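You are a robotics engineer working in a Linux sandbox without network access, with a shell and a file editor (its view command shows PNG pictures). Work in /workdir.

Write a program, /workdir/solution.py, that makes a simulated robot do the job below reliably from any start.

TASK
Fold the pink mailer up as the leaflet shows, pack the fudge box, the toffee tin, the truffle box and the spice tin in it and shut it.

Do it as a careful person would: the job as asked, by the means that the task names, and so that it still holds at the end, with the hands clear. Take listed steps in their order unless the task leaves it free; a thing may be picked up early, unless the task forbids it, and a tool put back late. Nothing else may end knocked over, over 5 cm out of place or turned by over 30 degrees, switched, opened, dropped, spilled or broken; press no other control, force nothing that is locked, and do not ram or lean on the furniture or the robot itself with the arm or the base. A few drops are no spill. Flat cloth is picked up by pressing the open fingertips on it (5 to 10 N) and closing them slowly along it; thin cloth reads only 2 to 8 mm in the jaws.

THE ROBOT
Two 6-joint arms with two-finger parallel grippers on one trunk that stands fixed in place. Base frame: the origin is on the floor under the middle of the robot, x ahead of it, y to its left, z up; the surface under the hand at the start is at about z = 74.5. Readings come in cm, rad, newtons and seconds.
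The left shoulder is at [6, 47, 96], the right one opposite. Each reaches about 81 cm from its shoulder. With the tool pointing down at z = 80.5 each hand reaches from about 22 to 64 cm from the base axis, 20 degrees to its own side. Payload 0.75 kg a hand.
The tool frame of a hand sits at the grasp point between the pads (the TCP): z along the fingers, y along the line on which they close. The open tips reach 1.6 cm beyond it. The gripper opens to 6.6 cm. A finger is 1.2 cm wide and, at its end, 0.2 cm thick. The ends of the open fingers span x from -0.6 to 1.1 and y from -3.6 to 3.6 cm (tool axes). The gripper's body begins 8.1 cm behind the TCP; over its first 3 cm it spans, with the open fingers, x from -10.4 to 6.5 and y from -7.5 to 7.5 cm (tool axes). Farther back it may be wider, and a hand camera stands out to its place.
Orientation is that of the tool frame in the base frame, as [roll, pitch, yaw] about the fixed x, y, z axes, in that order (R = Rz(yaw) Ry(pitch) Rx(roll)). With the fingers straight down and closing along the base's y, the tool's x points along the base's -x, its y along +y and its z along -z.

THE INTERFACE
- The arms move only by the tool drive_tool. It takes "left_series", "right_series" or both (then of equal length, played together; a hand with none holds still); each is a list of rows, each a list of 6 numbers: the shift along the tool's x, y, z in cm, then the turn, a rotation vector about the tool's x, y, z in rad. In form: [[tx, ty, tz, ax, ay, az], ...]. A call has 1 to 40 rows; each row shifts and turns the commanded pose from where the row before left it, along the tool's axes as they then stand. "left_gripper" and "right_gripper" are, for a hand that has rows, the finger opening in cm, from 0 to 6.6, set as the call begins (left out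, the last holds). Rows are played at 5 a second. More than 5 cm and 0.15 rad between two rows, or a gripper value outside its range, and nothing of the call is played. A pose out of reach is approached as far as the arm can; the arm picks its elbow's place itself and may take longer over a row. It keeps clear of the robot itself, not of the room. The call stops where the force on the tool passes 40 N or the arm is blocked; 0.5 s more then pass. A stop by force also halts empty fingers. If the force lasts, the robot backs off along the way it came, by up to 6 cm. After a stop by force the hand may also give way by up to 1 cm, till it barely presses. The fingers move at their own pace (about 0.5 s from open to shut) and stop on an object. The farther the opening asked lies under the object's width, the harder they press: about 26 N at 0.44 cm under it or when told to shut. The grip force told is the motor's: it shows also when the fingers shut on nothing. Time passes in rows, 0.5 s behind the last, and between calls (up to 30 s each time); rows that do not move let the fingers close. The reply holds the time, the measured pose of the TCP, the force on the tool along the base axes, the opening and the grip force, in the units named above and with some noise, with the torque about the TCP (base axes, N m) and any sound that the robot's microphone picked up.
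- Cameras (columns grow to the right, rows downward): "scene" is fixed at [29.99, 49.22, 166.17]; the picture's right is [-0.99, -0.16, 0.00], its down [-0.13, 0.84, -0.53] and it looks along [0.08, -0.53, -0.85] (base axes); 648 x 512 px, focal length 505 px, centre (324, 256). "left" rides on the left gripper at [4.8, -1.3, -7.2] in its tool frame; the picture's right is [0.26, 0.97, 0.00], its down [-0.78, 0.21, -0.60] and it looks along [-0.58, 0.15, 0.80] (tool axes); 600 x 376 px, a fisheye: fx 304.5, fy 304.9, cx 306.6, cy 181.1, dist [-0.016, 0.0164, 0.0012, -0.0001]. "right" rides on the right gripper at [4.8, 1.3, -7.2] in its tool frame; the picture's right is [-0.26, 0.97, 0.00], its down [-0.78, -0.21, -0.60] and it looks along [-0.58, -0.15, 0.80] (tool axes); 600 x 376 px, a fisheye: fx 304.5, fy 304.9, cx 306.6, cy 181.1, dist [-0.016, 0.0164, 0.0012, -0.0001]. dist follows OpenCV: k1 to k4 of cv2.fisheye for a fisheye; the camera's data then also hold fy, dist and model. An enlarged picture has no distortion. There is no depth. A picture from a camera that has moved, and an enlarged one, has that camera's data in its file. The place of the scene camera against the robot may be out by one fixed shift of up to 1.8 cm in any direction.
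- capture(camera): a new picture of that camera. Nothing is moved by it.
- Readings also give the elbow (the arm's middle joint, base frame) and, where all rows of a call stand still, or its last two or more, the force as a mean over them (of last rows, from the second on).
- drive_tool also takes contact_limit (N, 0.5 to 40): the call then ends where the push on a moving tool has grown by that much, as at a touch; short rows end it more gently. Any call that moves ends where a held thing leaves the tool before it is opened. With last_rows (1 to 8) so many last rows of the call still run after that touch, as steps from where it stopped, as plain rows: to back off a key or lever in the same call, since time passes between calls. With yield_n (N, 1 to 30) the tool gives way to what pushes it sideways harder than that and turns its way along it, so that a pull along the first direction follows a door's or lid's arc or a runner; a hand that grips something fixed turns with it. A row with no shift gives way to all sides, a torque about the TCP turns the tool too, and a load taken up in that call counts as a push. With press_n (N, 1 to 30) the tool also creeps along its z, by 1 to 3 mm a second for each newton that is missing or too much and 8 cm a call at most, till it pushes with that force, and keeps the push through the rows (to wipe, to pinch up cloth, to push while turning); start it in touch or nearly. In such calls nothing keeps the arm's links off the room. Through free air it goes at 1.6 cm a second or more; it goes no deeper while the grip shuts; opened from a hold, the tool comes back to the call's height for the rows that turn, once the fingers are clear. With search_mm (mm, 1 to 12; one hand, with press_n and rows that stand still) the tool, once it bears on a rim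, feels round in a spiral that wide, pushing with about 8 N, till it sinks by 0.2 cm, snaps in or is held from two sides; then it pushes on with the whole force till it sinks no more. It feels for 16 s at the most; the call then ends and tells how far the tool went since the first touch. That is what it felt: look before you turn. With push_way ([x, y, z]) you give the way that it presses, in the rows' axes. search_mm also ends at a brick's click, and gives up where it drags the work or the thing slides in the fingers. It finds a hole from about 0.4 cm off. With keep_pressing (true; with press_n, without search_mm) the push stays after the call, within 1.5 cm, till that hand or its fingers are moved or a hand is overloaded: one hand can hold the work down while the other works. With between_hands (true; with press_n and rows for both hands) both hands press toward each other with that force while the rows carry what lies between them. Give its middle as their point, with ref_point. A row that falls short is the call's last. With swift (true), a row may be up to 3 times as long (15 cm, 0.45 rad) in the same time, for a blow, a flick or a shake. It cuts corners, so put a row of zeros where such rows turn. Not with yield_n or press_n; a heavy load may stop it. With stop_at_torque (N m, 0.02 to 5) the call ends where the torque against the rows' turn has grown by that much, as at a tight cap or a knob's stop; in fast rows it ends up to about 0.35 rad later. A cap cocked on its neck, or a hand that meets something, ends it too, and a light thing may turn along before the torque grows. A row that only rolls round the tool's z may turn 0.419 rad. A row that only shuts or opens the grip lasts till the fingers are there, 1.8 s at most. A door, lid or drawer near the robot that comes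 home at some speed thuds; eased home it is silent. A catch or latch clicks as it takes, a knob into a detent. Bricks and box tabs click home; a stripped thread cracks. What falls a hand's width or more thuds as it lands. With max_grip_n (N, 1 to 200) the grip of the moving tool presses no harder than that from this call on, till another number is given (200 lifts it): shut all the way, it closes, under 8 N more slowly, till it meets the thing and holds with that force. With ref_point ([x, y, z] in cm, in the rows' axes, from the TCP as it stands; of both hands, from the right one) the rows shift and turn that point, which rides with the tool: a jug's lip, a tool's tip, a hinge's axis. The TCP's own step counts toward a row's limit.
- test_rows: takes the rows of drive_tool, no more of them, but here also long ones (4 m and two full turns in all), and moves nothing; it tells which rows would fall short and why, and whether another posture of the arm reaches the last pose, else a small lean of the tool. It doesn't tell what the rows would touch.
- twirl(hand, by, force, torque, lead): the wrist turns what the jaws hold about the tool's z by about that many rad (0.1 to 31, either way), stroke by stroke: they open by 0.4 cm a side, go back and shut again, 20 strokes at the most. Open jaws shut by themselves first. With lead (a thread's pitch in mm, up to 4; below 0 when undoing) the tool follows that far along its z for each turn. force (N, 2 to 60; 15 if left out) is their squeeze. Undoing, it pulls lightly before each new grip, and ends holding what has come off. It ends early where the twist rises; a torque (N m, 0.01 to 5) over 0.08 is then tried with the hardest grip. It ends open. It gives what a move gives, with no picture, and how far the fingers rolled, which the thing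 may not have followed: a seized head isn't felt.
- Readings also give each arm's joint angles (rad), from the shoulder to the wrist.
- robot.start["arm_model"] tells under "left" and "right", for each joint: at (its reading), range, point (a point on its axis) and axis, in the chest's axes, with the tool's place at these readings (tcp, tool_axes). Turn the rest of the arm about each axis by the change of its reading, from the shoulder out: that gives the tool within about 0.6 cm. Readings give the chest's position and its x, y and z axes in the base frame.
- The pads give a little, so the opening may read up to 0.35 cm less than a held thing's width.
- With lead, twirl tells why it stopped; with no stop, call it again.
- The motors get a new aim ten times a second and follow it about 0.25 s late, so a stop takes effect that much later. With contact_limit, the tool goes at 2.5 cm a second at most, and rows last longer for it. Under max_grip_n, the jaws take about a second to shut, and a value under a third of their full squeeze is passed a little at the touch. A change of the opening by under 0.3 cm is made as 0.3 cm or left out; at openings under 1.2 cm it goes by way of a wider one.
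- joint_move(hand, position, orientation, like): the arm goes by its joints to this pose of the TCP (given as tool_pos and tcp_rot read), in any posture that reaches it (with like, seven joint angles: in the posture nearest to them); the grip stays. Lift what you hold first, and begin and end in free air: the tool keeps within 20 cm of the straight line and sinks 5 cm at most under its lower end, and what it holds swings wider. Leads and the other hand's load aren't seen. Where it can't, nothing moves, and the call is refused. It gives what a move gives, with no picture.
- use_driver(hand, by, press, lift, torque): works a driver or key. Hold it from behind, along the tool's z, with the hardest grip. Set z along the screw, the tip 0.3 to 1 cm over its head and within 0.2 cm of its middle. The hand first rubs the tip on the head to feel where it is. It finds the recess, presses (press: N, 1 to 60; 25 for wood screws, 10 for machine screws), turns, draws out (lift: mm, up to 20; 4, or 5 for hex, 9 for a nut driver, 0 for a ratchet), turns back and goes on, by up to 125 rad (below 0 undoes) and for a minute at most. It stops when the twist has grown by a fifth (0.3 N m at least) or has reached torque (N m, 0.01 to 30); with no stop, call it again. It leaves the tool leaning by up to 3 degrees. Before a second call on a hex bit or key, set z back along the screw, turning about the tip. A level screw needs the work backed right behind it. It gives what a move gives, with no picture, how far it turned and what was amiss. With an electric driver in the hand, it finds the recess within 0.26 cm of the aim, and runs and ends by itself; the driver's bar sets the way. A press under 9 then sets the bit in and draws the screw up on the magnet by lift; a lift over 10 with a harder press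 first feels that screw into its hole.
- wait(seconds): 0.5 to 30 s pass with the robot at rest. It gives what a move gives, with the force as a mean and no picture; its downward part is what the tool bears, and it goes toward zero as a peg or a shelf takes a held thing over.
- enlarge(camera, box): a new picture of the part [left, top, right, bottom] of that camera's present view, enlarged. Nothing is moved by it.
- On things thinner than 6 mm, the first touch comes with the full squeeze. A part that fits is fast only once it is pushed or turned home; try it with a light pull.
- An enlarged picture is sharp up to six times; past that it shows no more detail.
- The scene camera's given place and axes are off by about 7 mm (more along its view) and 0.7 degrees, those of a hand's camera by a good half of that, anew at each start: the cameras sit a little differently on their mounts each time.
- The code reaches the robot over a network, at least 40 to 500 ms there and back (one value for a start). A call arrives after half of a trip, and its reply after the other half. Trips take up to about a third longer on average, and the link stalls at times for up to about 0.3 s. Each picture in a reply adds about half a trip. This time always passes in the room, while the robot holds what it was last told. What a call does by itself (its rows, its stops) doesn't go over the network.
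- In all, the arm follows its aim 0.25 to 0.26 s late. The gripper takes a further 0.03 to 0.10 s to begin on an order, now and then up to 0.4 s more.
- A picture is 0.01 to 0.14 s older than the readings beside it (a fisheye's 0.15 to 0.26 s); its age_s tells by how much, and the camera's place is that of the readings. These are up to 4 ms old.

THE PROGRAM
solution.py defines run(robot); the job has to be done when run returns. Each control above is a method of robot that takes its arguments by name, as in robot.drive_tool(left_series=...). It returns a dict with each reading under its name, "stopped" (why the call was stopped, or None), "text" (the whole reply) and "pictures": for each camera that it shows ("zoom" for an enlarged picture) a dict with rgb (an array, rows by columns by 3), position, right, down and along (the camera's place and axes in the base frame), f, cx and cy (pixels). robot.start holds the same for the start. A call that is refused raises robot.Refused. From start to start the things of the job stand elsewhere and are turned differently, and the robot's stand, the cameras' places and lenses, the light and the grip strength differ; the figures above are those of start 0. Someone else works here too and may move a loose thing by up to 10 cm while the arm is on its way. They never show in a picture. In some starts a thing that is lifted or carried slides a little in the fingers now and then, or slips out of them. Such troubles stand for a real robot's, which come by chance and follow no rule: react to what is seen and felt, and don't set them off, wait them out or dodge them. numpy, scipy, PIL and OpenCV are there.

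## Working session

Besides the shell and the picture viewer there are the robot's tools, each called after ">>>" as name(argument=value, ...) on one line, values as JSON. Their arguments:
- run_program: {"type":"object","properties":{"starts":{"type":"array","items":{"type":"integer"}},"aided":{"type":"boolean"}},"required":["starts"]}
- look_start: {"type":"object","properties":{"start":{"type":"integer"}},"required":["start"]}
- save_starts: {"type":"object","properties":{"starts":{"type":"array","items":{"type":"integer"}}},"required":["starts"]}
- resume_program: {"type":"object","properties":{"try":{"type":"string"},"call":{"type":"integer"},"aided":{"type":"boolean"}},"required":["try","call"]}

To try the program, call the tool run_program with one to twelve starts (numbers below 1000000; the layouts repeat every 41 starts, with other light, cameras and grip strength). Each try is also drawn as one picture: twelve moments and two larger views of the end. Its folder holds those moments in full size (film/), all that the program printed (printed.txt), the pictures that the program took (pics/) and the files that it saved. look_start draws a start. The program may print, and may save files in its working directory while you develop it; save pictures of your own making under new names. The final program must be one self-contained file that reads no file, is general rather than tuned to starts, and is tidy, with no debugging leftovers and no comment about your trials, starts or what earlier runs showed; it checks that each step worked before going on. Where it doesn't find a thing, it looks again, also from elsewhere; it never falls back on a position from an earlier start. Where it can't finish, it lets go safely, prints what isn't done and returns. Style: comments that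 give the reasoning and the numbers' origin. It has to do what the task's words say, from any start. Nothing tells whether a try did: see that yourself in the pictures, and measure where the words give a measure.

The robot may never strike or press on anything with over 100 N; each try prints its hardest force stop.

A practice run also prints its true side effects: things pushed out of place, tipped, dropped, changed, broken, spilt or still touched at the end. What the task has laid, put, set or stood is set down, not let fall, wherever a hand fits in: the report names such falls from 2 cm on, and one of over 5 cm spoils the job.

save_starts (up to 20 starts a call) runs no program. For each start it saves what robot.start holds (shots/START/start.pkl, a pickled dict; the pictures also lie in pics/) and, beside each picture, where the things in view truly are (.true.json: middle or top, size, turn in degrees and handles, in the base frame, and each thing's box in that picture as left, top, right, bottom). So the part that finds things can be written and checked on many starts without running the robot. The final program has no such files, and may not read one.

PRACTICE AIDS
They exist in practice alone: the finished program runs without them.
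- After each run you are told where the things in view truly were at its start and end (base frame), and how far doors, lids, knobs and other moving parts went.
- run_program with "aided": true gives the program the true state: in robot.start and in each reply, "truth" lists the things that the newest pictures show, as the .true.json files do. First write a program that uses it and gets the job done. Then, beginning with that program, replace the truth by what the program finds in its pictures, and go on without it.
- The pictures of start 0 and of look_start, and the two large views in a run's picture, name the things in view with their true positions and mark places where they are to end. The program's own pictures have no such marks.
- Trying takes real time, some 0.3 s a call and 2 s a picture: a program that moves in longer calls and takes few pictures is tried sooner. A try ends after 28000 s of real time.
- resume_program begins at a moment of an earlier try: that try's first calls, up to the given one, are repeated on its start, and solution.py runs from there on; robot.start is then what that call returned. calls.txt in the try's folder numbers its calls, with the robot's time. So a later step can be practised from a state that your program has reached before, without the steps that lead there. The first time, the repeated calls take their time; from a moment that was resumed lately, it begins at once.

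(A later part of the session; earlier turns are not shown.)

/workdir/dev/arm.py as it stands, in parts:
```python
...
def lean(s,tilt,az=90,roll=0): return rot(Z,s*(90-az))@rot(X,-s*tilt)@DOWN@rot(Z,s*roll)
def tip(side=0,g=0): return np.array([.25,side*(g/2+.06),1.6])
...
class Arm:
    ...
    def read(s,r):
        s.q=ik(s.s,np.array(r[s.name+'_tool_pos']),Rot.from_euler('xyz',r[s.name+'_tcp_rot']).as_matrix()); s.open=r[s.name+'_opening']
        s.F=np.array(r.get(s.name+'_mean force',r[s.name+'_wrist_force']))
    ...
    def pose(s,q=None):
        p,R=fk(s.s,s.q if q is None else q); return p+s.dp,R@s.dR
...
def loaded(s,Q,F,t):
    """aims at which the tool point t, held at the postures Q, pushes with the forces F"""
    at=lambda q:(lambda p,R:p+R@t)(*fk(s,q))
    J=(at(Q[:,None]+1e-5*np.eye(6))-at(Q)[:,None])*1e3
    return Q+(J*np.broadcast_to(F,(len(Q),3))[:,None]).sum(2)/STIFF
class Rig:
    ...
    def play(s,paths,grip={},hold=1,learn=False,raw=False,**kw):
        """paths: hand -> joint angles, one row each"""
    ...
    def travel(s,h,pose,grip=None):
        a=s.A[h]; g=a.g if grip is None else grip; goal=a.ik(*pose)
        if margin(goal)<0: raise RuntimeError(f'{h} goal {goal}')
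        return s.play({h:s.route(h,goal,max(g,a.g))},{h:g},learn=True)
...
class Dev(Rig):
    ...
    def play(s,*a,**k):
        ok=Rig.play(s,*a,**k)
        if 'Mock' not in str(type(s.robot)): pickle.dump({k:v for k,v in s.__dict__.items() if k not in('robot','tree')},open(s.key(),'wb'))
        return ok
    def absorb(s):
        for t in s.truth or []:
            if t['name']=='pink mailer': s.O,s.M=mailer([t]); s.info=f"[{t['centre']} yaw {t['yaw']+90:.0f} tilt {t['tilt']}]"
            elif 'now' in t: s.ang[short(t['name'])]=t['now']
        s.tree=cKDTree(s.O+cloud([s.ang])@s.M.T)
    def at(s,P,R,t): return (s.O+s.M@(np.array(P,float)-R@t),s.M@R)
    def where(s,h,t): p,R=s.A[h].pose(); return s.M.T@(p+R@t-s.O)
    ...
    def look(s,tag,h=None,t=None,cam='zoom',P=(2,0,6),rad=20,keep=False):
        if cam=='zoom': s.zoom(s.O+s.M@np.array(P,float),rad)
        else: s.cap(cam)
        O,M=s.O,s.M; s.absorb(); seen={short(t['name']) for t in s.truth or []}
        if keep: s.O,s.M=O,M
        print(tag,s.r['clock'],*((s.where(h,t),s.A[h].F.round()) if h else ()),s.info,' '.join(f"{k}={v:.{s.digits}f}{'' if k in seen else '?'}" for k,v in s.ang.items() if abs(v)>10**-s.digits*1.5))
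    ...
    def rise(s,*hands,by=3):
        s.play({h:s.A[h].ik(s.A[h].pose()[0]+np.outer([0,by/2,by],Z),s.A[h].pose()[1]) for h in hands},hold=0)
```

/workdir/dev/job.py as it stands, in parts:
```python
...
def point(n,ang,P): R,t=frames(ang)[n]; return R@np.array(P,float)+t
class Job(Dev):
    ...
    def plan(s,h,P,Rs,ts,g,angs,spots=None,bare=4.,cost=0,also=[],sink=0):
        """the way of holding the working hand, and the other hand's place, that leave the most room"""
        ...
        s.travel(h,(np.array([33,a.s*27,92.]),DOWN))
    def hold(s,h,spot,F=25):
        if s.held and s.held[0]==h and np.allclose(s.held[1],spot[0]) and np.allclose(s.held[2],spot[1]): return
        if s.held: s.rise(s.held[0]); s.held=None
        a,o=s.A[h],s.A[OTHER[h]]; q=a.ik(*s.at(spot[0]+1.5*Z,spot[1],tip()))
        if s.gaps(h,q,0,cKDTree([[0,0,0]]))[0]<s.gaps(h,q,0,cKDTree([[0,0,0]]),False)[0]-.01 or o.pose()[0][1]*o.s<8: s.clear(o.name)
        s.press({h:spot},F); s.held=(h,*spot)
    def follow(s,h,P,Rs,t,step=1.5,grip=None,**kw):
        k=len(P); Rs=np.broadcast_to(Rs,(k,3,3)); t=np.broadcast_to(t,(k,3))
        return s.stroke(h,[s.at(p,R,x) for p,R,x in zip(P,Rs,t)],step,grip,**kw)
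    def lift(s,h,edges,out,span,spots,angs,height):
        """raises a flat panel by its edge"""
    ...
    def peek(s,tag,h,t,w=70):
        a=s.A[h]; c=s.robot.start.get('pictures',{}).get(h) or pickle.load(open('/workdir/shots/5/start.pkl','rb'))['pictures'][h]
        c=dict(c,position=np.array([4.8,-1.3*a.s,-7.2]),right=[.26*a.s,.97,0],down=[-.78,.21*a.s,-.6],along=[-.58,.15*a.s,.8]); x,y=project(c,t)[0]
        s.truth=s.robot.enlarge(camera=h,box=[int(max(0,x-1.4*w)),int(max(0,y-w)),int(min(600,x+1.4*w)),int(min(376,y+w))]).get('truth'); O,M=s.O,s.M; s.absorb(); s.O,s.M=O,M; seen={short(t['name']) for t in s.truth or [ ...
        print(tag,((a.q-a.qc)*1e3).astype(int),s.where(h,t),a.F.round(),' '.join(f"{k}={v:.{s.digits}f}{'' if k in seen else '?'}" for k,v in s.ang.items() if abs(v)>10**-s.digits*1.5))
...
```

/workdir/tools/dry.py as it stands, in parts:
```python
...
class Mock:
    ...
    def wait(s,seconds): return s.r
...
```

```bash
cd /workdir; sed -n 1,75p dev/model.py; cat dev/lib.py | head -40
```

```text
from lib import *
from scipy.ndimage import map_coordinates
T=0.3
def mirror(poly): return [(u,-v) for u,v in poly[::-1]]
def both(half): return half+mirror(half)
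EAR=[(6.0,9.0),(11.27,9.0),(11.09,11.77),(9.69,14.23),(6.4,14.23),(6.0,13.83)]
LEFT={ # name: parent, hinge point (u,v), outward direction (u,v), outline, hinge edges omitted by rule
 'OW':('base',(0,9.3),(0,1),[(-5.65,9.3),(5.65,9.3),(5.82,9.9),(5.82,15.1),(-5.82,15.1),(-5.82,9.9)]),
 'WT':('OW',(0,15.1),(0,1),[(-5.4,15.1),(5.4,15.1),(5.37,15.8),(-5.37,15.8)]),
 'IW':('WT',(0,15.8),(0,1),[(-5.37,15.8),(5.37,15.8),(5.08,21.35),(4.0,21.35),(2.0,21.35),(-2.0,21.35),(-4.0,21.35),(-5.08,21.35)]),
 'BE':('BW',(0,9.0),(0,1),EAR),
 'FE':('FW',(0,9.0),(0,1),[(-u,v) for u,v in EAR[::-1]]),
 'WG':('LID',(0,8.15),(0,1),[(11.75,8.15),(21.75,8.15),(20.08,13.05),(16.4,13.05),(15.0,12.25),(13.8,11.4),(12.9,10.57),(12.25,9.75),(11.85,8.93)]),
}
PANELS={'base':(None,None,None,both([(5.65,9.3),(-5.65,9.3)])),
 'FW':('base',(-5.65,0),(-1,0),both([(-5.65,9.0),(-11.48,9.0),(-11.48,1.05),(-10.74,.74),(-10.43,.01)])),
 'BW':('base',(5.65,0),(1,0),both([(11.5,9.0),(5.65,9.0)])),
 'LID':('BW',(11.5,0),(1,0),both([(22.42,8.15),(11.5,8.15)])),
 'TF':('LID',(22.42,0),(1,0),both([(27.65,5.6),(27.48,6.4),(27.0,7.1),(26.3,7.57),(25.5,7.73),(22.42,7.73)]))}
for side,sg in(('L',1),('R',-1)):
    for n,(par,hp,d,poly) in LEFT.items():
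        PANELS[side+n]=(side+par if par in LEFT else par,(hp[0],sg*hp[1]),(d[0],sg*d[1]),poly if sg>0 else mirror(poly))
SLOTS=[[(a*1.8,b*8.42),(a*4.16,b*8.42),(a*4.16,b*8.89),(a*1.8,b*8.89)] for a in(1,-1) for b in(1,-1)]
NAMES=list(PANELS)
def inside(poly,pts):
    poly=np.asarray(poly); a=poly[None]; b=np.roll(poly,-1,0)[None]; x=pts[:,:1]; y=pts[:,1:2]
    with np.errstate(divide='ignore',invalid='ignore'):
        hit=((a[...,1]>y)!=(b[...,1]>y))&(x<a[...,0]+(y-a[...,1])*(b[...,0]-a[...,0])/(b[...,1]-a[...,1]))
    return hit.sum(1)%2==1
def frames(ang):
    F={'base':(np.eye(3),np.zeros(3))}
    for n in NAMES[1:]:
        par,hp,d,_=PANELS[n]; Q=rot([d[1],-d[0],0],ang.get(n,0.)); h=np.array([hp[0],hp[1],T/2]); R,t=F[par]
        F[n]=(R@Q,t+R@(h-Q@h))
    return F
def edge_samples(step=.35):
    S=[]
    for k,n in enumerate(NAMES):
        polys=[(PANELS[n][3],1)]+([(s,-1) for s in SLOTS] if n=='base' else [])
        for poly,sg in polys:
            p=np.array(poly,float); q=np.roll(p,-1,0); sg*=np.sign((p[:,0]*q[:,1]-p[:,1]*q[:,0]).sum())
            for a,b in zip(p,q):
                L=np.linalg.norm(b-a); t=(b-a)/L; o=sg*np.array([t[1],-t[0]])
                if L<.4: continue
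                m=max(1,int(L/step))
                for s in (np.arange(m)+.5)/m:
                    x=a+(b-a)*s
                    if n[1:]=='IW' and abs(x[1])>21.3 and 1.9<abs(x[0])<4.1: continue
                    hinge=any(inside(PANELS[j][3],(x+.05*o)[None])[0] for j in NAMES if j!=n)
                    if not hinge: S.append([k,*x,*t,*o])
    return np.array(S)
EDGE=edge_samples()
def edges3d(ang,eye,F=None,sel=None):
    """outline of the face that each panel shows to the eye: points, tangents, outward directions"""
    F=F or frames(ang); E=EDGE if sel is None else EDGE[sel]; k=E[:,0].astype(int)
    R=np.array([F[n][0] for n in NAMES]); t=np.array([F[n][1] for n in NAMES])
    h=np.einsum('ki,ki->k',eye-t,R[:,:,2])
    loc=np.c_[E[:,1:3],np.where(h>T/2,T,0)[k]]
    P=np.einsum('nij,nj->ni',R[k],loc)+t[k]
    return P,np.einsum('nij,nj->ni',R[k][:,:,:2],E[:,3:5]),np.einsum('nij,nj->ni',R[k][:,:,:2],E[:,5:7])
def hits(F,eye,P):
    """for each panel, the share of the way from the eye to each point at which the ray meets it (inf if not)"""
    out=np.full((len(NAMES),len(P)),np.inf)
    for k,n in enumerate(NAMES):
        R,t=F[n]; e=(eye-t)@R; q=(P-t)@R; w=T if e[2]>T/2 else 0
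        with np.errstate(divide='ignore',invalid='ignore'): s=(w-e[2])/(q[:,2]-e[2])
        x=e[:2]+s[:,None]*(q[:,:2]-e[:2]); ok=(s>0)&inside(PANELS[n][3],np.nan_to_num(x))
        out[k,ok]=s[ok]
    return out
def moved(c,R,t):
    """the camera c as seen in a frame whose pose in the base frame is R, t"""
    c=dict(c); c['position']=R.T@(np.array(c['position'])-t)
    for a in('right','down','along'): c[a]=R.T@np.array(c[a])
    return c
def nudged(c,x,about):
import numpy as np, json, os, time, cv2, pickle
from scipy.spatial.transform import Rotation as Rot
np.set_printoptions(precision=2,suppress=True,linewidth=160)
def unit(v):
    v=np.asarray(v,float); return v/np.linalg.norm(v)
def axes(z,x=None,y=None):
    z=unit(z)
    if x is not None:
        x=unit(np.asarray(x,float)-z*np.dot(x,z)); y=np.cross(z,x)
    else:
        y=unit(np.asarray(y,float)-z*np.dot(y,z)); x=np.cross(y,z)
    return np.c_[x,y,z]
def rot(axis,deg): return Rot.from_rotvec(unit(axis)*np.radians(deg)).as_matrix()
def project(c,P):
    q=(np.atleast_2d(P)-np.array(c['position']))@np.array([c['right'],c['down'],c['along']]).T
    if c.get('model')=='fisheye':
        r=np.hypot(q[:,0],q[:,1]); th=np.arctan2(r,q[:,2]); k=c['dist']
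        s=th*(1+k[0]*th**2+k[1]*th**4+k[2]*th**6+k[3]*th**8)/np.maximum(r,1e-9)
        return np.c_[c['cx']+c['f']*q[:,0]*s,c['cy']+c['fy']*q[:,1]*s]
    return np.c_[c['cx']+c['f']*q[:,0]/q[:,2],c['cy']+c['f']*q[:,1]/q[:,2]]
class Bot:
    def __init__(s,robot):
        s.robot=robot; s.r=robot.start; s.cmd={h:s.pose(h) for h in('left','right')}
        s.scene=robot.start['pictures'].get('scene') or s.cap('scene')
    def pose(s,h): return np.array(s.r[h+'_tool_pos']),Rot.from_euler('xyz',s.r[h+'_tcp_rot']).as_matrix()
    def force(s,h): return np.array(s.r.get(h+'_mean force',s.r[h+'_wrist_force']))
    def cap(s,c):
        r=s.robot.capture(camera=c); s.truth=r.get('truth'); return r['pictures'][c]
    def zoom(s,P,rad):
        p=project(s.scene,P)[0]; w=rad*s.scene['f']/np.linalg.norm(np.array(P)-s.scene['position'])
        b=[max(0,p[0]-w*1.26),max(0,p[1]-w),min(648,p[0]+w*1.26),min(512,p[1]+w)]
        r=s.robot.enlarge(camera='scene',box=[int(x) for x in b]); s.truth=r.get('truth'); return r['pictures']['zoom']
    def drive(s,paths,grip={},step=3.,turn=.12,hold=1,**kw):
        """paths: hand -> list of (p,R) way points, the same number for each hand"""
        poses={h:[] for h in paths}; n=len(next(iter(paths.values())))
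        last=dict(s.cmd)
        for i in range(n):
            k=1
            for h in paths:
                p,R=paths[h][i]; p0,R0=last[h]
```

```bash
cd /workdir; cat runs/033_start5/solution.py; cat tools/dry.py; cat > solution.py <<'E'
import sys; sys.path.insert(0,'/workdir/dev')
from job import *
def run(robot):
    b=Job(robot); b.ang.update(BW=39,LID=11,LWG=18,FW=56,LFE=23); b.truth=None; b.absorb(); b.digits=1
    h='left'; R=b.M.T@b.A[h].pose()[1]; t=tip(1,6.6); t2=tip(-1,6.6)
    if b.where(h,t2)[2]<b.where(h,t)[2]: t=t2
    v=4.5; W=lambda x,w=0:point('FW',{'FW':x},(-9.9,v,w))
    b.follow(h,[(-10.5,v,6),W(50,-.6)],R,t,2)
    for wait in(60,0,0,0):
        b.follow(h,[W(x) for x in(60,75,90,105)],R,t,1.); b.peek('at',h,t)
        for i in range(wait//30): robot.wait(seconds=30)
        b.follow(h,[W(x) for x in(90,75,60,45)],R,t,1.); b.peek('off',h,t)
    robot.wait(seconds=30); b.peek('later',h,t)
E
```

```text
import sys; sys.path.insert(0,'/workdir/dev')
from arm import *
def run(robot):
    b=Dev(robot); at=b.at; L,Rt=b.A['left'],b.A['right']; t=tip(0,0); b.ang['BW']=43; b.ang['LID']=9; b.truth=None; b.absorb()
    def look(tag,keep=True,P=(6,0,6)): b.look(f'{tag} R{Rt.F.round()}','left',t,P=P,rad=6,keep=keep)
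    b.rise('right')
    b.press({'left':((2,17.5,.3),DOWN),'right':((2,-17.5,.3),DOWN)},10); look('pressed',False)
    Q={}
    for h,a in b.A.items():
        p,R=a.pose(); Q[h]=loaded(a.s,a.ik(p+np.outer(np.linspace(0,1,6),[3.5,0,0]),R),-10*Z,t)
    b.play(Q); look('dragged',False); b.rise('left','right')
    b.press({'right':((2,-17.5,.3),lean(-1,30,100,0))},18); look('held',False)
    A=lambda bw,lid=0:{'BW':bw,'LID':lid}
    P=lambda bw,lid,u,w,v=5.5:b.on('LID',A(bw,lid),(u,v,w))
    Rs=lean(1,62,100,0)
    b.travel('left',at(P(38,9,21.5,-4.5,16),Rs,t),grip=0); b.stroke('left',[at(P(38,9,21.5,-4,5.5),Rs,t)],2)
    b.stroke('left',[at(P(a,l,21,-.5),Rs,t) for a,l in((43,12),(55,22),(70,24),(85,24),(100,22))],3); look('up')
    Rd=lean(1,40,100,0)
    for a,l,u in((115,20,19),(130,15,16),(145,5,12),(160,0,10.3),(172,0,10.3),(180,0,10.3)):
        b.stroke('left',[at(P(a,l,u,-.3,3),Rd,t)],1.5); look(a)
    b.stroke('left',[at(P(a,0,10.3,-.3),Rd,t) for a in (160,140,120,100,80,70)],1.5); look('back')
    p,R=L.pose(); b.stroke('left',[(p+[2,12,3],R)],3); look('off'); robot.wait(seconds=5); b.look('later',P=(5,0,4),rad=6)
# kinematic dry run: dry.py START|state.pkl  (no physics; catches reach and coding errors)
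import sys,pickle,json,runpy,glob,numpy as np
from scipy.spatial.transform import Rotation as Rot
class Mock:
    class Refused(Exception): pass
    def __init__(s,k):
        if k[0]=='t':  # tCLOCK: the newest saved state at that time
            import os; d=pickle.load(open(max(glob.glob(f'/workdir/dev/states/{k[1:]}_*'),key=os.path.getmtime),'rb')); s.start={**d['r'],'truth':d['truth'],'pictures':{}}
        else:
            s.start=pickle.load(open(f'/workdir/shots/{k}/start.pkl','rb')); tr={}
            for f in glob.glob(f'/workdir/shots/{k}/pics/*.true.json'):
                d=json.load(open(f))
                for t in (d if isinstance(d,list) else d['things']): tr[t['name']]=t
            s.start['truth']=list(tr.values())
        s.r={**s.start,'text':'clock','stopped':None}; s.pics=pickle.load(open('/workdir/shots/5/start.pkl','rb'))['pictures']; s.pics.update(s.start['pictures'])
    def drive_tool(s,**k):
        s.r=dict(s.r)
        for h in('left','right'):
            if h+'_series' in k:
                p=np.array(s.r[h+'_tool_pos']); R=Rot.from_euler('xyz',s.r[h+'_tcp_rot']).as_matrix(); n=len(k[h+'_series'])
                for row in k[h+'_series']: p=p+R@row[:3]; R=R@Rot.from_rotvec(row[3:]).as_matrix()
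                s.r[h+'_tool_pos']=list(p); s.r[h+'_tcp_rot']=list(Rot.from_matrix(R).as_euler('xyz'))
                if h+'_gripper' in k: s.r[h+'_opening']=k[h+'_gripper']
        s.r['clock']=round(s.r['clock']+n/5+.8,1); return s.r
    def wait(s,seconds): return s.r
    def capture(s,camera): return {**s.r,'pictures':s.pics}
    def enlarge(s,camera,box): return {**s.r,'pictures':{'zoom':s.pics[camera]}}
import os; os.chdir('/tmp'); m=Mock(sys.argv[1]); runpy.run_path('/workdir/solution.py')['run'](m); print('dry ok',m.r['clock'])
```

>>> resume_program(try="061_start5", call=92, aided=true)

```text
start 5: the program ran to its end; ended at 275 s after 22 calls; force stops 0; side effects: gift is still touched; picture: runs/062_start5/film.png
truly, at the start (base frame, cm): pink mailer middle [33.4, -2.4, 74.6], turned -93.0 degrees; fudge box middle [41.5, 40.4, 76.3], turned 143.0 degrees; pink mailer inside top [33.8, -2.4, 74.8], turned -93.0 degrees; toffee tin middle [35.6, 33.6, 76.3], turned 132.0 degrees; truffle box middle [34.4, -45.9, 76.3], turned 6.0 degrees; spice tin middle [34.0, -36.9, 76.3], turned -5.0 degrees; pink mailer left outer wall middle [34.2, 9.8, 74.6], turned to -0.0 degrees (shut 90.0, open 0.0); pink mailer left wall top middle [34.4, 13.1, 74.6], turned to 0.0 degrees (shut 90.0, open 0.0); pink mailer left inner wall middle [34.6, 16.2, 74.6], turned to 0.0 degrees (shut 90.0, open 0.0); pink mailer left front ear middle [25.7, 9.6, 74.6], turned to -0.0 degrees (shut 90.0, open 0.0); pink mailer left back ear middle [42.5, 8.6, 74.6], turned to 0.0 degrees (shut 90.0, open 0.0); pink mailer right inner wall middle [32.3, -21.0, 74.6], turned to 0.0 degrees (shut 90.0, open 0.0); pink mailer right wall top middle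 [32.5, -17.8, 74.6], turned to 0.0 degrees (shut 90.0, open 0.0); pink mailer front wall middle [24.9, -1.9, 74.6], turned to 0.0 degrees (shut 90.0, open 0.0); pink mailer back wall middle [42.0, -2.9, 74.6], turned to -0.0 degrees (shut 90.0, open 0.0); pink mailer right outer wall middle [32.7, -14.6, 74.6], turned to -0.0 degrees (shut 90.0, open 0.0)
truly, at the end (base frame, cm): pink mailer middle [36.6, -1.6, 74.6], turned -94.0 degrees; fudge box middle [41.5, 40.4, 76.3], turned 143.0 degrees; pink mailer inside top [37.0, -1.6, 74.8], turned -94.0 degrees; toffee tin middle [35.6, 33.6, 76.3], turned 132.0 degrees; truffle box middle [34.4, -45.9, 76.3], turned 6.0 degrees; spice tin middle [34.0, -36.9, 76.3], turned -5.0 degrees; pink mailer front wall middle [29.4, -1.0, 77.0], turned to 56.5 degrees (shut 90.0, open 0.0); pink mailer right outer wall middle [35.6, -13.8, 74.7], turned to 0.8 degrees (shut 90.0, open 0.0); pink mailer right back ear middle [43.4, -13.6, 76.4], turned to 0.6 degrees (shut 90.0, open 0.0); pink mailer left front ear middle [31.1, 10.2, 77.5], turned to 21.5 degrees (shut 90.0, open 0.0); pink mailer right wall top middle [35.4, -17.0, 74.7], turned to 0.0 degrees (shut 90.0, open 0.0); pink mailer back wall middle [44.5, -2.2, 76.5], turned to 38.8 degrees (shut 90.0, open 0.0); pink mailer left outer wall middle [37.5, 10.6, 74.7], turned to -0.0 degrees (shut 90.0, open 0.0); pink mailer right front ear middle [28.5, -12.5, 77.0], turned to 0.5 degrees (shut 90.0, open 0.0); pink mailer right inner wall middle [35.1, -20.2, 74.8], turned to 0.2 degrees (shut 90.0, open 0.0); pink mailer right lid wing middle [49.5, -12.9, 82.5], turned to 0.1 degrees (shut 90.0, open 0.0)
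truly, parts that move: pink mailer left outer wall turns from 90 (shut) to 0 (open) degrees: -0 at the start, -6.7 to 0.2 on the way, -0 at the end; pink mailer left wall top turns from 90 (shut) to 0 (open) degrees: 0 at the start, -0.2 to 0 on the way, -0.2 at the end; pink mailer left inner wall turns from 90 (shut) to 0 (open) degrees: 0 at the start, 0 to 0.2 on the way, 0.2 at the end; pink mailer left front ear turns from 90 (shut) to 0 (open) degrees: -0 at the start, -0 to 24.9 on the way, 21.5 at the end; pink mailer left back ear turns from 90 (shut) to 0 (open) degrees: 0 at the start, 0 to 0 on the way, 0 at the end; pink mailer right inner wall turns from 90 (shut) to 0 (open) degrees: 0 at the start, 0 to 0.2 on the way, 0.2 at the end; pink mailer right wall top turns from 90 (shut) to 0 (open) degrees: 0 at the start, -0.2 to 0 on the way, 0 at the end; pink mailer front wall turns from 90 (shut) to 0 (open) degrees: 0 at the start, 0 to 108.9 on the way, 56.5 at the end
at [ -9 -19  14   0  -2  -1] [-5.22  4.42  4.34] [-12.  13.   3.] FW=95.4 BW=38.8 LID=11.0? TF=-0.4? LOW=0.2 LWT=-0.2? LIW=0.2? LFE=22.8 LWG=18.0? ROW=0.8 RIW=0.2 RBE=0.6 RFE=0.5
off [ 0 15 -9  1  6  3] [-8.75  4.78  2.54] [  7. -11.  -3.] FW=56.5 BW=38.8 LID=11.0? TF=-0.4? LWT=-0.2? LIW=0.2? LFE=21.5 LWG=18.0? ROW=0.8 RIW=0.2 RBE=0.6 RFE=0.5
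at [-11 -17  10   3   1  -5] [-5.22  4.35  4.35] [-12.  14.   3.] FW=93.9 BW=38.8 LID=11.0? TF=-0.4? LWT=-0.2? LIW=0.2? LFE=21.5 LWG=18.0? ROW=0.8 RIW=0.2 RBE=0.6 RFE=0.5
off [ 1 14 -4  0  0  0] [-8.72  4.84  2.49] [  6. -11.  -3.] FW=56.5 BW=38.8 LID=11.0? TF=-0.4? LWT=-0.2? LIW=0.2? LFE=21.5 LWG=18.0? ROW=0.8 RIW=0.2 RBE=0.6 RFE=0.5
at [ -7 -12   5  -4   4  -1] [-5.15  4.39  4.22] [-13.  15.   3.] FW=95.0 BW=38.8 LID=11.0? TF=-0.4? LWT=-0.2? LIW=0.2? LFE=21.5 LWG=18.0? ROW=0.8 RIW=0.2 RBE=0.6 RFE=0.5
off [ 3 14 -9  0  6  5] [-8.61  4.82  2.62] [  7. -11.  -3.] FW=56.5 BW=38.8 LID=11.0? TF=-0.4? LWT=-0.2? LIW=0.2? LFE=21.5 LWG=18.0? ROW=0.8 RIW=0.2 RBE=0.6 RFE=0.5
at [-10 -19  16   2  -4  -9] [-5.22  4.4   4.3 ] [-11.  12.   3.] FW=93.6 BW=38.8 LID=11.0? TF=-0.4? LWT=-0.2? LIW=0.2? LFE=21.5 LWG=18.0? ROW=0.8 RIW=0.2 RBE=0.6 RFE=0.5
off [ 4 14 -6 -4  3  5] [-8.68  4.86  2.54] [  7. -11.  -4.] FW=56.5 BW=38.8 LID=11.0? TF=-0.4? LWT=-0.2? LIW=0.2? LFE=21.5 LWG=18.0? ROW=0.8 RIW=0.2 RBE=0.6 RFE=0.5
later [ 4 14 -6 -4  3  5] [-8.68  4.86  2.54] [  7. -11.  -4.] FW=56.5 BW=38.8 LID=11.0? TF=-0.4? LWT=-0.2? LIW=0.2? LFE=21.5 LWG=18.0? ROW=0.8 RIW=0.2 RBE=0.6 RFE=0.5
```

```bash
cd /workdir; cat >> dev/job.py <<'E'
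    def push(b,h,P,Rs,angs,spots,g=0,ts=tip(),step=1.5,peeks=(),names=None,**kw):
        P=np.array(P,float); i,spot=b.plan(h,P,Rs,ts,g,angs,spots,**kw); R=np.broadcast_to(np.asarray(Rs)[i],(len(P),3,3)); t=np.broadcast_to(ts,(len(Rs),len(P),3))[i]
        if names: print('  way',names[i])
        if spot: b.hold(OTHER[h],spot)
        b.travel(h,b.at(P[0],R[0],t[0]),g); j=1
        for k in list(peeks)+[len(P)-1]:
            b.follow(h,P[j:k+1],R[j:k+1],t[j:k+1],step); j=k+1
            b.look(f'{k} {angs[k]}',h,t[k],P=P[k]*[1,.7,.7],rad=8,keep=k<len(P)-1)
    def over_back(b,h):
        s=b.A[h].s; bw,lid=b.ang['BW'],b.ang['LID']
        K=[(bw,lid,21.5,16,-4.5,62),(bw,lid,21.5,5.5,-4,62),(bw+4,lid+3,21,5.5,-.5,62),(55,22,21,5.5,-.5,62),(70,24,21,5.5,-.5,62),(85,24,21,5.5,-.5,62),(100,22,21,5.5,-.5,62),
           (115,20,19,3,-.3,40),(130,15,16,3,-.3,40),(145,5,12,3,-.3,40),(160,0,10.3,3,-.3,40),(172,0,10.3,3,-.3,40)]+[(x,0,10.3,5.5,-.3,40) for x in(150,125,100,80,68)]+[(68,0,10.3,20,-3,45)]
        P=[point('LID',{'BW':x,'LID':l},(u,v*s,w)) for x,l,u,v,w,_ in K]; angs=[{'BW':min(max(x,85*(i>11)),145),'LID':l if i<10 else lid} for i,(x,l,*_) in enumerate(K)]
        ways=[(az,az2,ro) for az in(90,100,110) for az2 in(100,115,130) for ro in(0,)]
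        Rs=[[lean(s,k[5],az if k[5]>50 else az2,ro) for k in K] for az,az2,ro in ways]
        b.push(h,P,Rs,angs,[(2,-17.5*s,.3),(0,-13*s,.3)],step=2,peeks=(6,9,10,11),names=ways,bare=6)
    def fold_ear(b,h,e,top=165):
        s=b.A[h].s; n='LR'[s<0]+e; d=1 if e=='BE' else -1; e0=b.ang[n]
        K=[(e0,3.2,8,-2),(e0,3.2,4,-1.6)]+[(x,np.interp(x,[20,100],[3,1.7]),np.interp(x,[60,110],[3.8,4.3]),-.2) for x in np.linspace(e0+5,top,9)]+[(x,2,4.3,-.2) for x in(130,100,70)]+[(60,4,8,-1.5)]
        P=[point(n,{**b.ang,n:x},(d*(5.65+r),s*(9+l),w)) for x,r,l,w in K]; angs=[{n:max(k[0],85*(i>10))} for i,k in enumerate(K)]
        ways=[(tl,az,az2,ro) for tl in(52,40,30) for az in(90,105) for az2 in(90,70,50) for ro in(0,90,-90)]
        Rs=[[lean(s,tl,90+d*(np.interp(k[0],[30,150],[az,az2])-90),ro) for k in K] for tl,az,az2,ro in ways]
        b.push(h,P,Rs,angs,[(0,-3*s,.3),(0,-7*s,.3),(2,-13*s,.3)],step=1.2,peeks=(6,10),names=ways,bare=4)
E
cat > solution.py <<'E'
import sys; sys.path.insert(0,'/workdir/dev')
from job import *
def run(robot):
    b=Job(robot); b.ang.update(BW=39,LID=11,LWG=18,FW=56,LFE=23); b.truth=None; b.absorb()
    b.over_back('left'); b.ang['BW']=max(b.ang['BW'],80); b.truth=None; b.absorb()
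    b.fold_ear('left','BE'); b.fold_ear('left','FE')
E
tail -2 runs/061_start5/calls.txt | cut -c1-150; tools/py tools/dry.py t$(tail -1 runs/061_start5/printed.txt | cut -d' ' -f2) 2>&1 | cut -c1-140 | grep -v '^[0-9]'
```

```text
91 157.4 s wait
92 157.6 s enlarge
  plan 5 [0.71 3.72 0.65] hold ((2, -17.5, 0.3), 25, 130, -90) [1.84 5.96 6.85] 15.0
  way (100, 130, 0)
  plan 3 [0.51 2.07 4.01] hold ((2, -13, 0.3), 25, 100, 90) [2.13 5.67 6.05] 14.0
  way (52, 90, 70, 0)
  plan 43 [0.55 5.03 3.78] hold ((2, -13, 0.3), 25, 100, 90) [2.13 5.67 6.05] 8.7
  way (30, 90, 50, 90)
dry ok 218.9
```

>>> resume_program(try="061_start5", call=92, aided=true)

```text
start 5: the program ran to its end; ended at 230 s after 39 calls; force stops 4, the hardest at 83 N; side effects: gift front is still touched; gift right side is still touched; picture: runs/063_start5/film.png
truly, at the start (base frame, cm): pink mailer middle [33.4, -2.4, 74.6], turned -93.0 degrees; fudge box middle [41.5, 40.4, 76.3], turned 143.0 degrees; pink mailer inside top [33.8, -2.4, 74.8], turned -93.0 degrees; toffee tin middle [35.6, 33.6, 76.3], turned 132.0 degrees; truffle box middle [34.4, -45.9, 76.3], turned 6.0 degrees; spice tin middle [34.0, -36.9, 76.3], turned -5.0 degrees; pink mailer left outer wall middle [34.2, 9.8, 74.6], turned to -0.0 degrees (shut 90.0, open 0.0); pink mailer left wall top middle [34.4, 13.1, 74.6], turned to 0.0 degrees (shut 90.0, open 0.0); pink mailer left inner wall middle [34.6, 16.2, 74.6], turned to 0.0 degrees (shut 90.0, open 0.0); pink mailer left front ear middle [25.7, 9.6, 74.6], turned to -0.0 degrees (shut 90.0, open 0.0); pink mailer left back ear middle [42.5, 8.6, 74.6], turned to 0.0 degrees (shut 90.0, open 0.0); pink mailer right inner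 wall middle [32.3, -21.0, 74.6], turned to 0.0 degrees (shut 90.0, open 0.0); pink mailer right wall top middle [32.5, -17.8, 74.6], turned to 0.0 degrees (shut 90.0, open 0.0); pink mailer front wall middle [24.9, -1.9, 74.6], turned to 0.0 degrees (shut 90.0, open 0.0); pink mailer back wall middle [42.0, -2.9, 74.6], turned to -0.0 degrees (shut 90.0, open 0.0); pink mailer right outer wall middle [32.7, -14.6, 74.6], turned to -0.0 degrees (shut 90.0, open 0.0)
truly, at the end (base frame, cm): pink mailer middle [27.4, 7.0, 74.7], turned -80.0 degrees; fudge box middle [41.6, 41.6, 76.3], turned 137.0 degrees; pink mailer inside top [27.8, 7.1, 74.8], turned -80.0 degrees; toffee tin middle [35.0, 35.5, 76.3], turned 126.0 degrees; truffle box middle [34.4, -45.9, 76.3], turned 6.0 degrees; spice tin middle [34.0, -36.9, 76.3], turned -5.0 degrees; pink mailer right back ear middle [35.7, -3.1, 77.3], turned to -6.6 degrees (shut 90.0, open 0.0); pink mailer right outer wall middle [29.6, -5.0, 74.6], turned to -0.0 degrees (shut 90.0, open 0.0); pink mailer right wall top middle [30.2, -8.2, 74.6], turned to 0.4 degrees (shut 90.0, open 0.0); pink mailer right inner wall middle [30.8, -11.3, 74.7], turned to 1.2 degrees (shut 90.0, open 0.0); pink mailer right lid wing middle [35.6, -2.0, 86.0], turned to -1.4 degrees (shut 90.0, open 0.0); pink mailer right front ear middle [22.7, -5.5, 77.1], turned to 1.0 degrees (shut 90.0, open 0.0); pink mailer left lid wing middle [31.1, 18.1, 85.9], turned to 19.8 degrees (shut 90.0, open 0.0); pink mailer back wall middle [33.4, 8.1, 77.5], turned to 80.7 degrees (shut 90.0, open 0.0); pink mailer left inner wall middle [24.0, 25.4, 74.7], turned to 0.1 degrees (shut 90.0, open 0.0); pink mailer left wall top middle [24.6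, 22.2, 74.7], turned to 0.3 degrees (shut 90.0, open 0.0)
truly, parts that move: pink mailer left outer wall turns from 90 (shut) to 0 (open) degrees: -0 at the start, -0 to 0.1 on the way, -0 at the end; pink mailer left wall top turns from 90 (shut) to 0 (open) degrees: 0 at the start, 0 to 1 on the way, 0.3 at the end; pink mailer left inner wall turns from 90 (shut) to 0 (open) degrees: 0 at the start, 0 to 0.2 on the way, 0.1 at the end; pink mailer left front ear turns from 90 (shut) to 0 (open) degrees: -0 at the start, -0 to 22.8 on the way, 21.1 at the end; pink mailer left back ear turns from 90 (shut) to 0 (open) degrees: 0 at the start, -16.8 to 0 on the way, -5.5 at the end; pink mailer right inner wall turns from 90 (shut) to 0 (open) degrees: 0 at the start, 0 to 1.4 on the way, 1.2 at the end; pink mailer right wall top turns from 90 (shut) to 0 (open) degrees: 0 at the start, -0.5 to 0.6 on the way, 0.4 at the end; pink mailer front wall turns from 90 (shut) to 0 (open) degrees: 0 at the start, 0 to 56.5 on the way, 50.8 at the end
W=137 LID=20 LBE=-3 LFE=23? LWG=18 RBE=-3
10 {'BW': 145, 'LID': 11} 180.9 [1.64 2.27 4.13] [-17.  15.  20.] [[36.4, -1.7, 74.6] yaw -4 tilt 0] FW=56 BW=141 LID=14 LBE=-9 LFE=23? LWG=18 RBE=-9
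11 {'BW': 145, 'LID': 11} 182.2 [1.5  2.24 3.85] [-0.  6. 26.] [[36.5, -1.7, 74.6] yaw -4 tilt 0] FW=56 BW=145 LID=13 LBE=-17 LFE=23? LWG=18 RBE=-17
17 {'BW': 85, 'LID': 11} 186.7 [ 9.71 19.97  2.64] [10. -4. -2.] [[36.5, -1.7, 74.7] yaw -4 tilt 0] FW=56? BW=145? LID=13? LBE=-6 LFE=23? LWG=18? RBE=-6
  plan 47 [-0.03  1.87  5.1 ] hold ((0, -3, 0.3), 13, 70, 45) [0.32 7.2  6.06] 3.4
  way (30, 105, 90, -90)
   NOTE 194.8 ['stopped in row 8 (right hand): the force on the tool passed its limit at 83 N (the readings are from after the stop); the commanded pose is now the measured one']
   NOTE 202.8 ['stopped in row 14 (left hand): the force on the tool passed its limit at 47 N (the readings are from after the stop); the commanded pose is now the measured one']
6 {'LBE': np.float64(82.25)} 202.8 [ 2.75 12.16  0.33] [-2.  0.  2.] [[28.6, 8.4, 74.7] yaw 12 tilt 0] FW=56? BW=106 LID=15 LBE=-6 LFE=23? LWG=18? RBE=-7 RWG=2
   NOTE 204.3 ['stopped in row 3 (left hand): the force on the tool passed its limit at 48 N (the readings are from after the stop); the commanded pose is now the measured one']
10 {'LBE': np.float64(165.0)} 204.3 [ 3.01 11.66  0.32] [ 1. -2. -0.] [[28.6, 8.4, 74.7] yaw 12 tilt 0] FW=56? BW=106 LID=15 LBE=-6 LFE=23? LWG=18? RBE=-7 RWG=2
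   NOTE 206.0 ['stopped in row 4 (left hand): the force on the tool passed its limit at 42 N (the readings are from after the stop); the commanded pose is now the measured one']
14 {'LBE': 85} 206.0 [11.89 -1.7   0.31] [-0. -1. -1.] [[28.6, 8.4, 74.7] yaw 12 tilt 0] FW=56? BW=106 LID=15 LBE=-6 LFE=23? LWG=18? RBE=-7 RWG=2
  plan 38 [-0.72 -0.6   0.58] hold ((2, -13, 0.3), 25, 70, -90) [1.51 5.96 3.38] 16.2
  way (30, 90, 90, -90)
   NOTE 218.6 ["left hand out of reach, approached as far as the arm can: row 8 (row 8: the arm would meet the robot's body; short by 1.7 cm and 0.017 rad)"]
6 {'LFE': np.float64(96.5)} 223.3 [ 0.21 13.04  9.71] [-7.  7.  2.] [[27.4, 7.1, 74.7] yaw 11 tilt 0] FW=56? BW=106? LID=15? LBE=-6 LFE=23? LWG=20 RBE=-7
10 {'LFE': np.float64(165.0)} 226.1 [-1.96  9.12  8.31] [-4.  7.  4.] [[27.4, 7.0, 74.7] yaw 11 tilt 0] FW=56? BW=106? LID=15? LBE=-6 LFE=21 LWG=20 RBE=-7
14 {'LFE': 85} 229.6 [ 1.28 19.44 13.17] [ 8. -7. -5.] [[27.4, 7.0, 74.7] yaw 10 tilt 0] FW=56? BW=81 LID=15? LBE=-6? LFE=21? LWG=20 RBE=-7
```

```bash
cd /workdir; grep -n "186.7" runs/063_start5/calls.txt; sed -n 1,4p runs/063_start5/printed.txt | cut -c1-200; python3 - <<'E'
import re
s=open('/workdir/dev/job.py').read()
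s=s.replace("""            b.look(f'{k} {angs[k]}',h,t[k]""","""            b.ang.update({n:float(x) for n,x in angs[k].items()}); b.look(f'{k} {[int(x) for x in angs[k].values()]}',h,t[k]""")
s=s.replace("if spot: b.hold(OTHER[h],spot)\n        b.travel(h,b.at(P[0],R[0],t[0]),g); j=1","if spot: b.hold(OTHER[h],spot)\n        assert not b.r['stopped']; b.travel(h,b.at(P[0],R[0],t[0]),g); j=1")
s=s.replace("b.follow(h,P[j:k+1],R[j:k+1],t[j:k+1],step); j=k+1","assert b.follow(h,P[j:k+1],R[j:k+1],t[j:k+1],step); j=k+1")
open('/workdir/dev/job.py','w').write(s)
E
cat > solution.py <<'E'
import sys; sys.path.insert(0,'/workdir/dev')
from job import *
def run(robot):
    b=Job(robot); b.ang.update(BW=84,LID=12); b.look('begin',P=(5,0,4),rad=12)
    b.fold_ear('left','BE'); b.fold_ear('left','FE')
E
tools/py tools/dry.py t186.7 2>&1 | cut -c1-140 | grep -v '^[0-9]'
```

```text
108:108 186.7 s drive_tool
  plan 1 [-0.44  3.72  1.01] hold ((2, -17.5, 0.3), 25, 130, -90) [1.98 5.96 7.17] 16.7
  way (90, 115, 0)
6 {'BW': 100, 'LID': 22} 175.9 [ 0.52  5.78 13.79] [12. -6. -7.] [[36.3, -1.6, 74.8] yaw -3 tilt 1] FW=56? BW=39? LID=19 LOW=-7? LFE=23? LWG=18
9 {'BW': 145, 'LID': 5} 179.2 [0.45 2.67 5.02] [-12.  10.  10.] [[36.3, -1.6, 74.7] yaw -3 tilt 0] FW=56 BW=137 LID=20 LBE=-3 LFE=23? LWG=18 RBE=-3
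begin 186.7 [[36.5, -1.7, 74.6] yaw -4 tilt 0] FW=56 BW=145 LID=13 LBE=-17 LFE=23? LWG=18 RBE=-17
  plan 47 [-0.04  1.87  5.1 ] hold ((2, -13, 0.3), 40, 40, 0) [1.25 2.78 2.52] 15.8
  way (30, 105, 90, -90)
  plan 42 [0.36 6.79 4.05] hold ((2, -13, 0.3), 40, 40, 0) [1.25 2.78 2.52] 13.2
  way (30, 90, 50, 0)
dry ok 229.3
```

>>> resume_program(try="063_start5", call=108, aided=true)

```text
start 5: the program ran to its end; ended at 233 s after 21 calls; force stops 1, the hardest at 44 N; side effects: gift is still touched; picture: runs/064_start5/film.png
truly, at the start (base frame, cm): pink mailer middle [33.4, -2.4, 74.6], turned -93.0 degrees; fudge box middle [41.5, 40.4, 76.3], turned 143.0 degrees; pink mailer inside top [33.8, -2.4, 74.8], turned -93.0 degrees; toffee tin middle [35.6, 33.6, 76.3], turned 132.0 degrees; truffle box middle [34.4, -45.9, 76.3], turned 6.0 degrees; spice tin middle [34.0, -36.9, 76.3], turned -5.0 degrees; pink mailer left outer wall middle [34.2, 9.8, 74.6], turned to -0.0 degrees (shut 90.0, open 0.0); pink mailer left wall top middle [34.4, 13.1, 74.6], turned to 0.0 degrees (shut 90.0, open 0.0); pink mailer left inner wall middle [34.6, 16.2, 74.6], turned to 0.0 degrees (shut 90.0, open 0.0); pink mailer left front ear middle [25.7, 9.6, 74.6], turned to -0.0 degrees (shut 90.0, open 0.0); pink mailer left back ear middle [42.5, 8.6, 74.6], turned to 0.0 degrees (shut 90.0, open 0.0); pink mailer right inner wall middle [32.3, -21.0, 74.6], turned to 0.0 degrees (shut 90.0, open 0.0); pink mailer right wall top middle [32.5, -17.8, 74.6], turned to 0.0 degrees (shut 90.0, open 0.0); pink mailer front wall middle [24.9, -1.9, 74.6], turned to 0.0 degrees (shut 90.0, open 0.0); pink mailer back wall middle [42.0, -2.9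, 74.6], turned to -0.0 degrees (shut 90.0, open 0.0); pink mailer right outer wall middle [32.7, -14.6, 74.6], turned to -0.0 degrees (shut 90.0, open 0.0)
truly, at the end (base frame, cm): pink mailer middle [36.4, -1.7, 74.6], turned -94.0 degrees; fudge box middle [41.5, 40.4, 76.3], turned 143.0 degrees; pink mailer inside top [36.8, -1.8, 74.8], turned -94.0 degrees; toffee tin middle [35.6, 33.6, 76.3], turned 132.0 degrees; truffle box middle [34.4, -45.9, 76.3], turned 6.0 degrees; spice tin middle [34.0, -36.9, 76.3], turned -5.0 degrees; pink mailer back wall middle [42.8, -2.2, 77.5], turned to 73.8 degrees (shut 90.0, open 0.0); pink mailer left front ear middle [31.6, 8.0, 78.4], turned to 81.6 degrees (shut 90.0, open 0.0); pink mailer front wall middle [28.9, -1.2, 76.9], turned to 51.5 degrees (shut 90.0, open 0.0); pink mailer left wall top middle [37.5, 13.7, 74.7], turned to 1.0 degrees (shut 90.0, open 0.0); pink mailer right outer wall middle [35.5, -14.0, 74.7], turned to 0.0 degrees (shut 90.0, open 0.0); pink mailer left inner wall middle [37.7, 16.9, 74.7], turned to 0.1 degrees (shut 90.0, open 0.0); pink mailer left outer wall middle [37.3, 10.5, 74.7], turned to 0.1 degrees (shut 90.0, open 0.0); pink mailer right back ear middle [42.2, -13.7, 77.2], turned to -5.5 degrees (shut 90.0, open 0.0); pink mailer right front ear middle [28.2, -12.7, 76.8], turned to 0.5 degrees (shut 90.0, open 0.0); pink mailer left back ear middle [41.1, 7.2, 78.0], turned to 83.2 degrees (shut 90.0, open 0.0)
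truly, parts that move: pink mailer left outer wall turns from 90 (shut) to 0 (open) degrees: -0 at the start, -0 to 0.1 on the way, 0.1 at the end; pink mailer left wall top turns from 90 (shut) to 0 (open) degrees: 0 at the start, 0 to 1 on the way, 1 at the end; pink mailer left inner wall turns from 90 (shut) to 0 (open) degrees: 0 at the start, 0 to 0.2 on the way, 0.1 at the end; pink mailer left front ear turns from 90 (shut) to 0 (open) degrees: -0 at the start, -0 to 155.7 on the way, 81.6 at the end; pink mailer left back ear turns from 90 (shut) to 0 (open) degrees: 0 at the start, -16.8 to 159.9 on the way, 83.2 at the end; pink mailer right inner wall turns from 90 (shut) to 0 (open) degrees: 0 at the start, 0 to 0.4 on the way, 0.2 at the end; pink mailer right wall top turns from 90 (shut) to 0 (open) degrees: 0 at the start, -0.3 to 0 on the way, -0.2 at the end; pink mailer front wall turns from 90 (shut) to 0 (open) degrees: 0 at the start, 0 to 56.7 on the way, 51.5 at the end
begin 186.7 [[36.5, -1.7, 74.7] yaw -4 tilt 0] FW=56? BW=84? LID=12? LBE=-6 LFE=23? LWG=18? RBE=-6
  plan 3 [0.13 1.99 4.35] hold ((0, -3, 0.3), 13, 40, -90) [1.94 5.86 4.25] 5.6
  way (52, 90, 70, 0)
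   NOTE 205.4 ['stopped in row 6 (right hand): the force on the tool passed its limit at 44 N (the readings are from after the stop); the commanded pose is now the measured one']
6 [82] 212.1 [ 2.17 10.18  2.31] [  9.  -4. -10.] [[36.4, -1.7, 74.6] yaw -4 tilt 0] FW=56 BW=86 LID=12? LBE=72 LFE=21 LWG=17 RBE=-6
10 [165] 214.8 [4.5  5.19 1.85] [-9.  9.  6.] [[36.4, -1.7, 74.6] yaw -4 tilt 0] FW=56 BW=74 LID=12? LBE=160 LFE=21 LWG=17 RBE=-6
14 [85] 218.2 [ 0.06 14.41  4.65] [  8.  -6. -10.] [[36.4, -1.7, 74.6] yaw -4 tilt 0] FW=56 BW=74 LID=12? LBE=83 LFE=21 LWG=17? RBE=-6
  plan 19 [1.83 5.16 4.42] hold ((0, -3, 0.3), 13, 40, -90) [2.43 5.76 4.28] 3.8
  way (40, 90, 90, 90)
6 [95] 226.0 [-3.03  9.21  4.03] [-8.  9.  5.] [[36.4, -1.7, 74.6] yaw -4 tilt 0] FW=57 BW=74 LID=12? LBE=83 LFE=89 LWG=17? RBE=-6
10 [165] 228.8 [-5.01  5.13  2.46] [ 3. -1.  5.] [[36.4, -1.7, 74.6] yaw -4 tilt 0] FW=52 BW=74 LID=12? LBE=83 LFE=156 LWG=17? RBE=-6
14 [85] 232.2 [-3.05 14.51  6.78] [ 9. -7. -8.] [[36.4, -1.7, 74.6] yaw -4 tilt 0] FW=52 BW=74 LID=12? LBE=83 LFE=82 LWG=17? RBE=-6
```

```bash
cd /workdir; python3 - <<'E'
s=open('/workdir/dev/job.py').read()
s=s.replace("def hold(s,h,spot,F=25)","def hold(s,h,spot,F=20)")
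s+='''    def side_up(b,h):
        s=b.A[h].s; n='LR'[s<0]
        b.lift(h,[(0,21.35*s,0)],(0,s,0),9,[(0,-3*s,.3),(0,0,.3),(0,3*s,.3)],{n+'OW':20,n+'WT':10,n+'IW':10},5.)
        b.look('side',P=(0,12*s,2),rad=7)
    def grab_front(b,h,F=12):
        a=b.A[h]; s=a.s; v=4.5*s; top=point('FW',b.ang,(-11.5,v,0)); u=min(top[0]+2,-5.65)
        ways=[(tl,ro) for tl in(15,25,35) for ro in(90,-90)]; Rs=np.array([lean(s,tl,90,ro) for tl,ro in ways])
        P=np.array([[np.array([u,v,1.6])-R[:,2]*6,(u,v,1.6),(-5.65,v,1.6)] for R in Rs])
        i,_=b.plan(h,P,Rs,tip(),6.6,[{},{},{}],bare=9,cost=[abs(w[0]-25)*.02 for w in ways]); print(ways[i]); R=Rs[i]
        if b.held: b.rise(b.held[0]); b.held=None
        b.travel(h,b.at(P[i,0],R,tip()),6.6); b.follow(h,P[i,1:2],R,tip(),1.5); b.follow(h,P[i,2:],R,tip(),.6,grip=0,hold=3)
        b.ang['FW']=90; b.look(f'pinch {a.open}',h,tip(),P=(-4,0,3),rad=8)
        b.play({h:loaded(s,a.q[None],-F*Z,tip())}); b.look(f'pressed {a.open}',h,tip(),P=(-4,0,3),rad=8)
    def roll(b,h,g=5.4):
        a=b.A[h]; s=a.s; n='LR'[s<0]
        K=np.array([(24,2.5,40),(23.5,.6,40),(20.5,.6,40),(19,1.6,40),(17.5,4,40),(15,7,40),(12,8.6,40),
           (10,9,40),(7.5,8.6,38),(5.6,7.2,32),(5.2,5.6,22),(5.6,4,12),(6.1,2.8,3),(8.95-g/2,2,0)])
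        P=np.c_[0*K[:,0],K[:,0]*s,K[:,1]]; R=np.array([lean(s,x) for x in K[:,2]]); t=np.array([tip()]*7+[tip(-s,g)]*7)
        tell=lambda k:b.look(f'{k} {a.open}',h,t[k],P=(0,9*s,4),rad=7,keep=True)
        b.travel(h,b.at(P[0],R[0],t[0]),0); j=1
        for k in(4,6,8,9,10,11,13):
            assert b.follow(h,P[j:k+1],R[j:k+1],t[j:k+1],1.,grip=g if j>6 else None); j=k+1; tell(k)
        b.play({h:a.qd[None]},{h:0},hold=4); tell(k)
        b.play({h:a.qd[None]},{h:4},hold=2); tell(k); b.rise(h,by=8); b.look('off',P=(0,9*s,4),rad=7)
'''
open('/workdir/dev/job.py','w').write(s)
E
cat > solution.py <<'E'
import sys; sys.path.insert(0,'/workdir/dev')
from job import *
def run(robot):
    b=Job(robot); b.held=('right',np.zeros(3),DOWN)
    b.side_up('left'); b.grab_front('right'); b.roll('left')
E
tail -3 runs/064_start5/calls.txt; tools/py tools/dry.py t232.2 2>&1 | cut -c1-140 | grep -v '^[0-9]'
```

```text
127 229.0 s enlarge
128 232.2 s drive_tool
129 232.4 s enlarge
  plan 0 [3.83 6.67 7.09] hold ((0, -3, 0.3), 13, 10, 0) [2.43 7.2  4.76] 9.6
  lift (array([ 0.  , 21.35,  0.  ]), -10, 1, 13, 10)
in 1.6 [ -3  14  -5   9  -1 -12] [-1.13 19.16 -1.07] [ 9. -7. -8.] FW=52 BW=74 LID=12? LBE=83 LFE=156 LWG=17? RBE=-6
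up 1.6 [ -4  15  -6   8   0 -11] [-1.01 17.5   4.35] [ 9. -7. -8.] FW=52 BW=74 LID=12? LBE=83 LFE=156 LWG=17? RBE=-6
off 6.6 [ -4  15  -5   8  -1 -12] [-0.84 21.53  5.33] [ 9. -7. -8.] FW=52 BW=74 LID=12? LBE=83 LFE=156 LWG=17? RBE=-6
side 263.8 [[36.4, -1.7, 74.6] yaw -4 tilt 0] FW=52 BW=74 LID=12? LBE=83 LFE=156 LWG=17? RBE=-6
  plan 3 [3.67 3.82 2.9 ]
(25, -90)
pinch 0 271.8 [-4.23 -2.09  5.79] [ 6.  9. 29.] [[36.4, -1.7, 74.6] yaw -4 tilt 0] FW=52 BW=74 LID=12? LBE=83 LFE=156 LWG=17? RBE=-6
pressed 0 273.0 [-3.41 -0.71  9.83] [ 6.  9. 29.] [[36.4, -1.7, 74.6] yaw -4 tilt 0] FW=52 BW=74 LID=12? LBE=83 LFE=156 LWG=17? RBE=-6
off 293.6 [[36.4, -1.7, 74.6] yaw -4 tilt 0] FW=52 BW=74 LID=12? LBE=83 LFE=156 LWG=17? RBE=-6
dry ok 293.6
```

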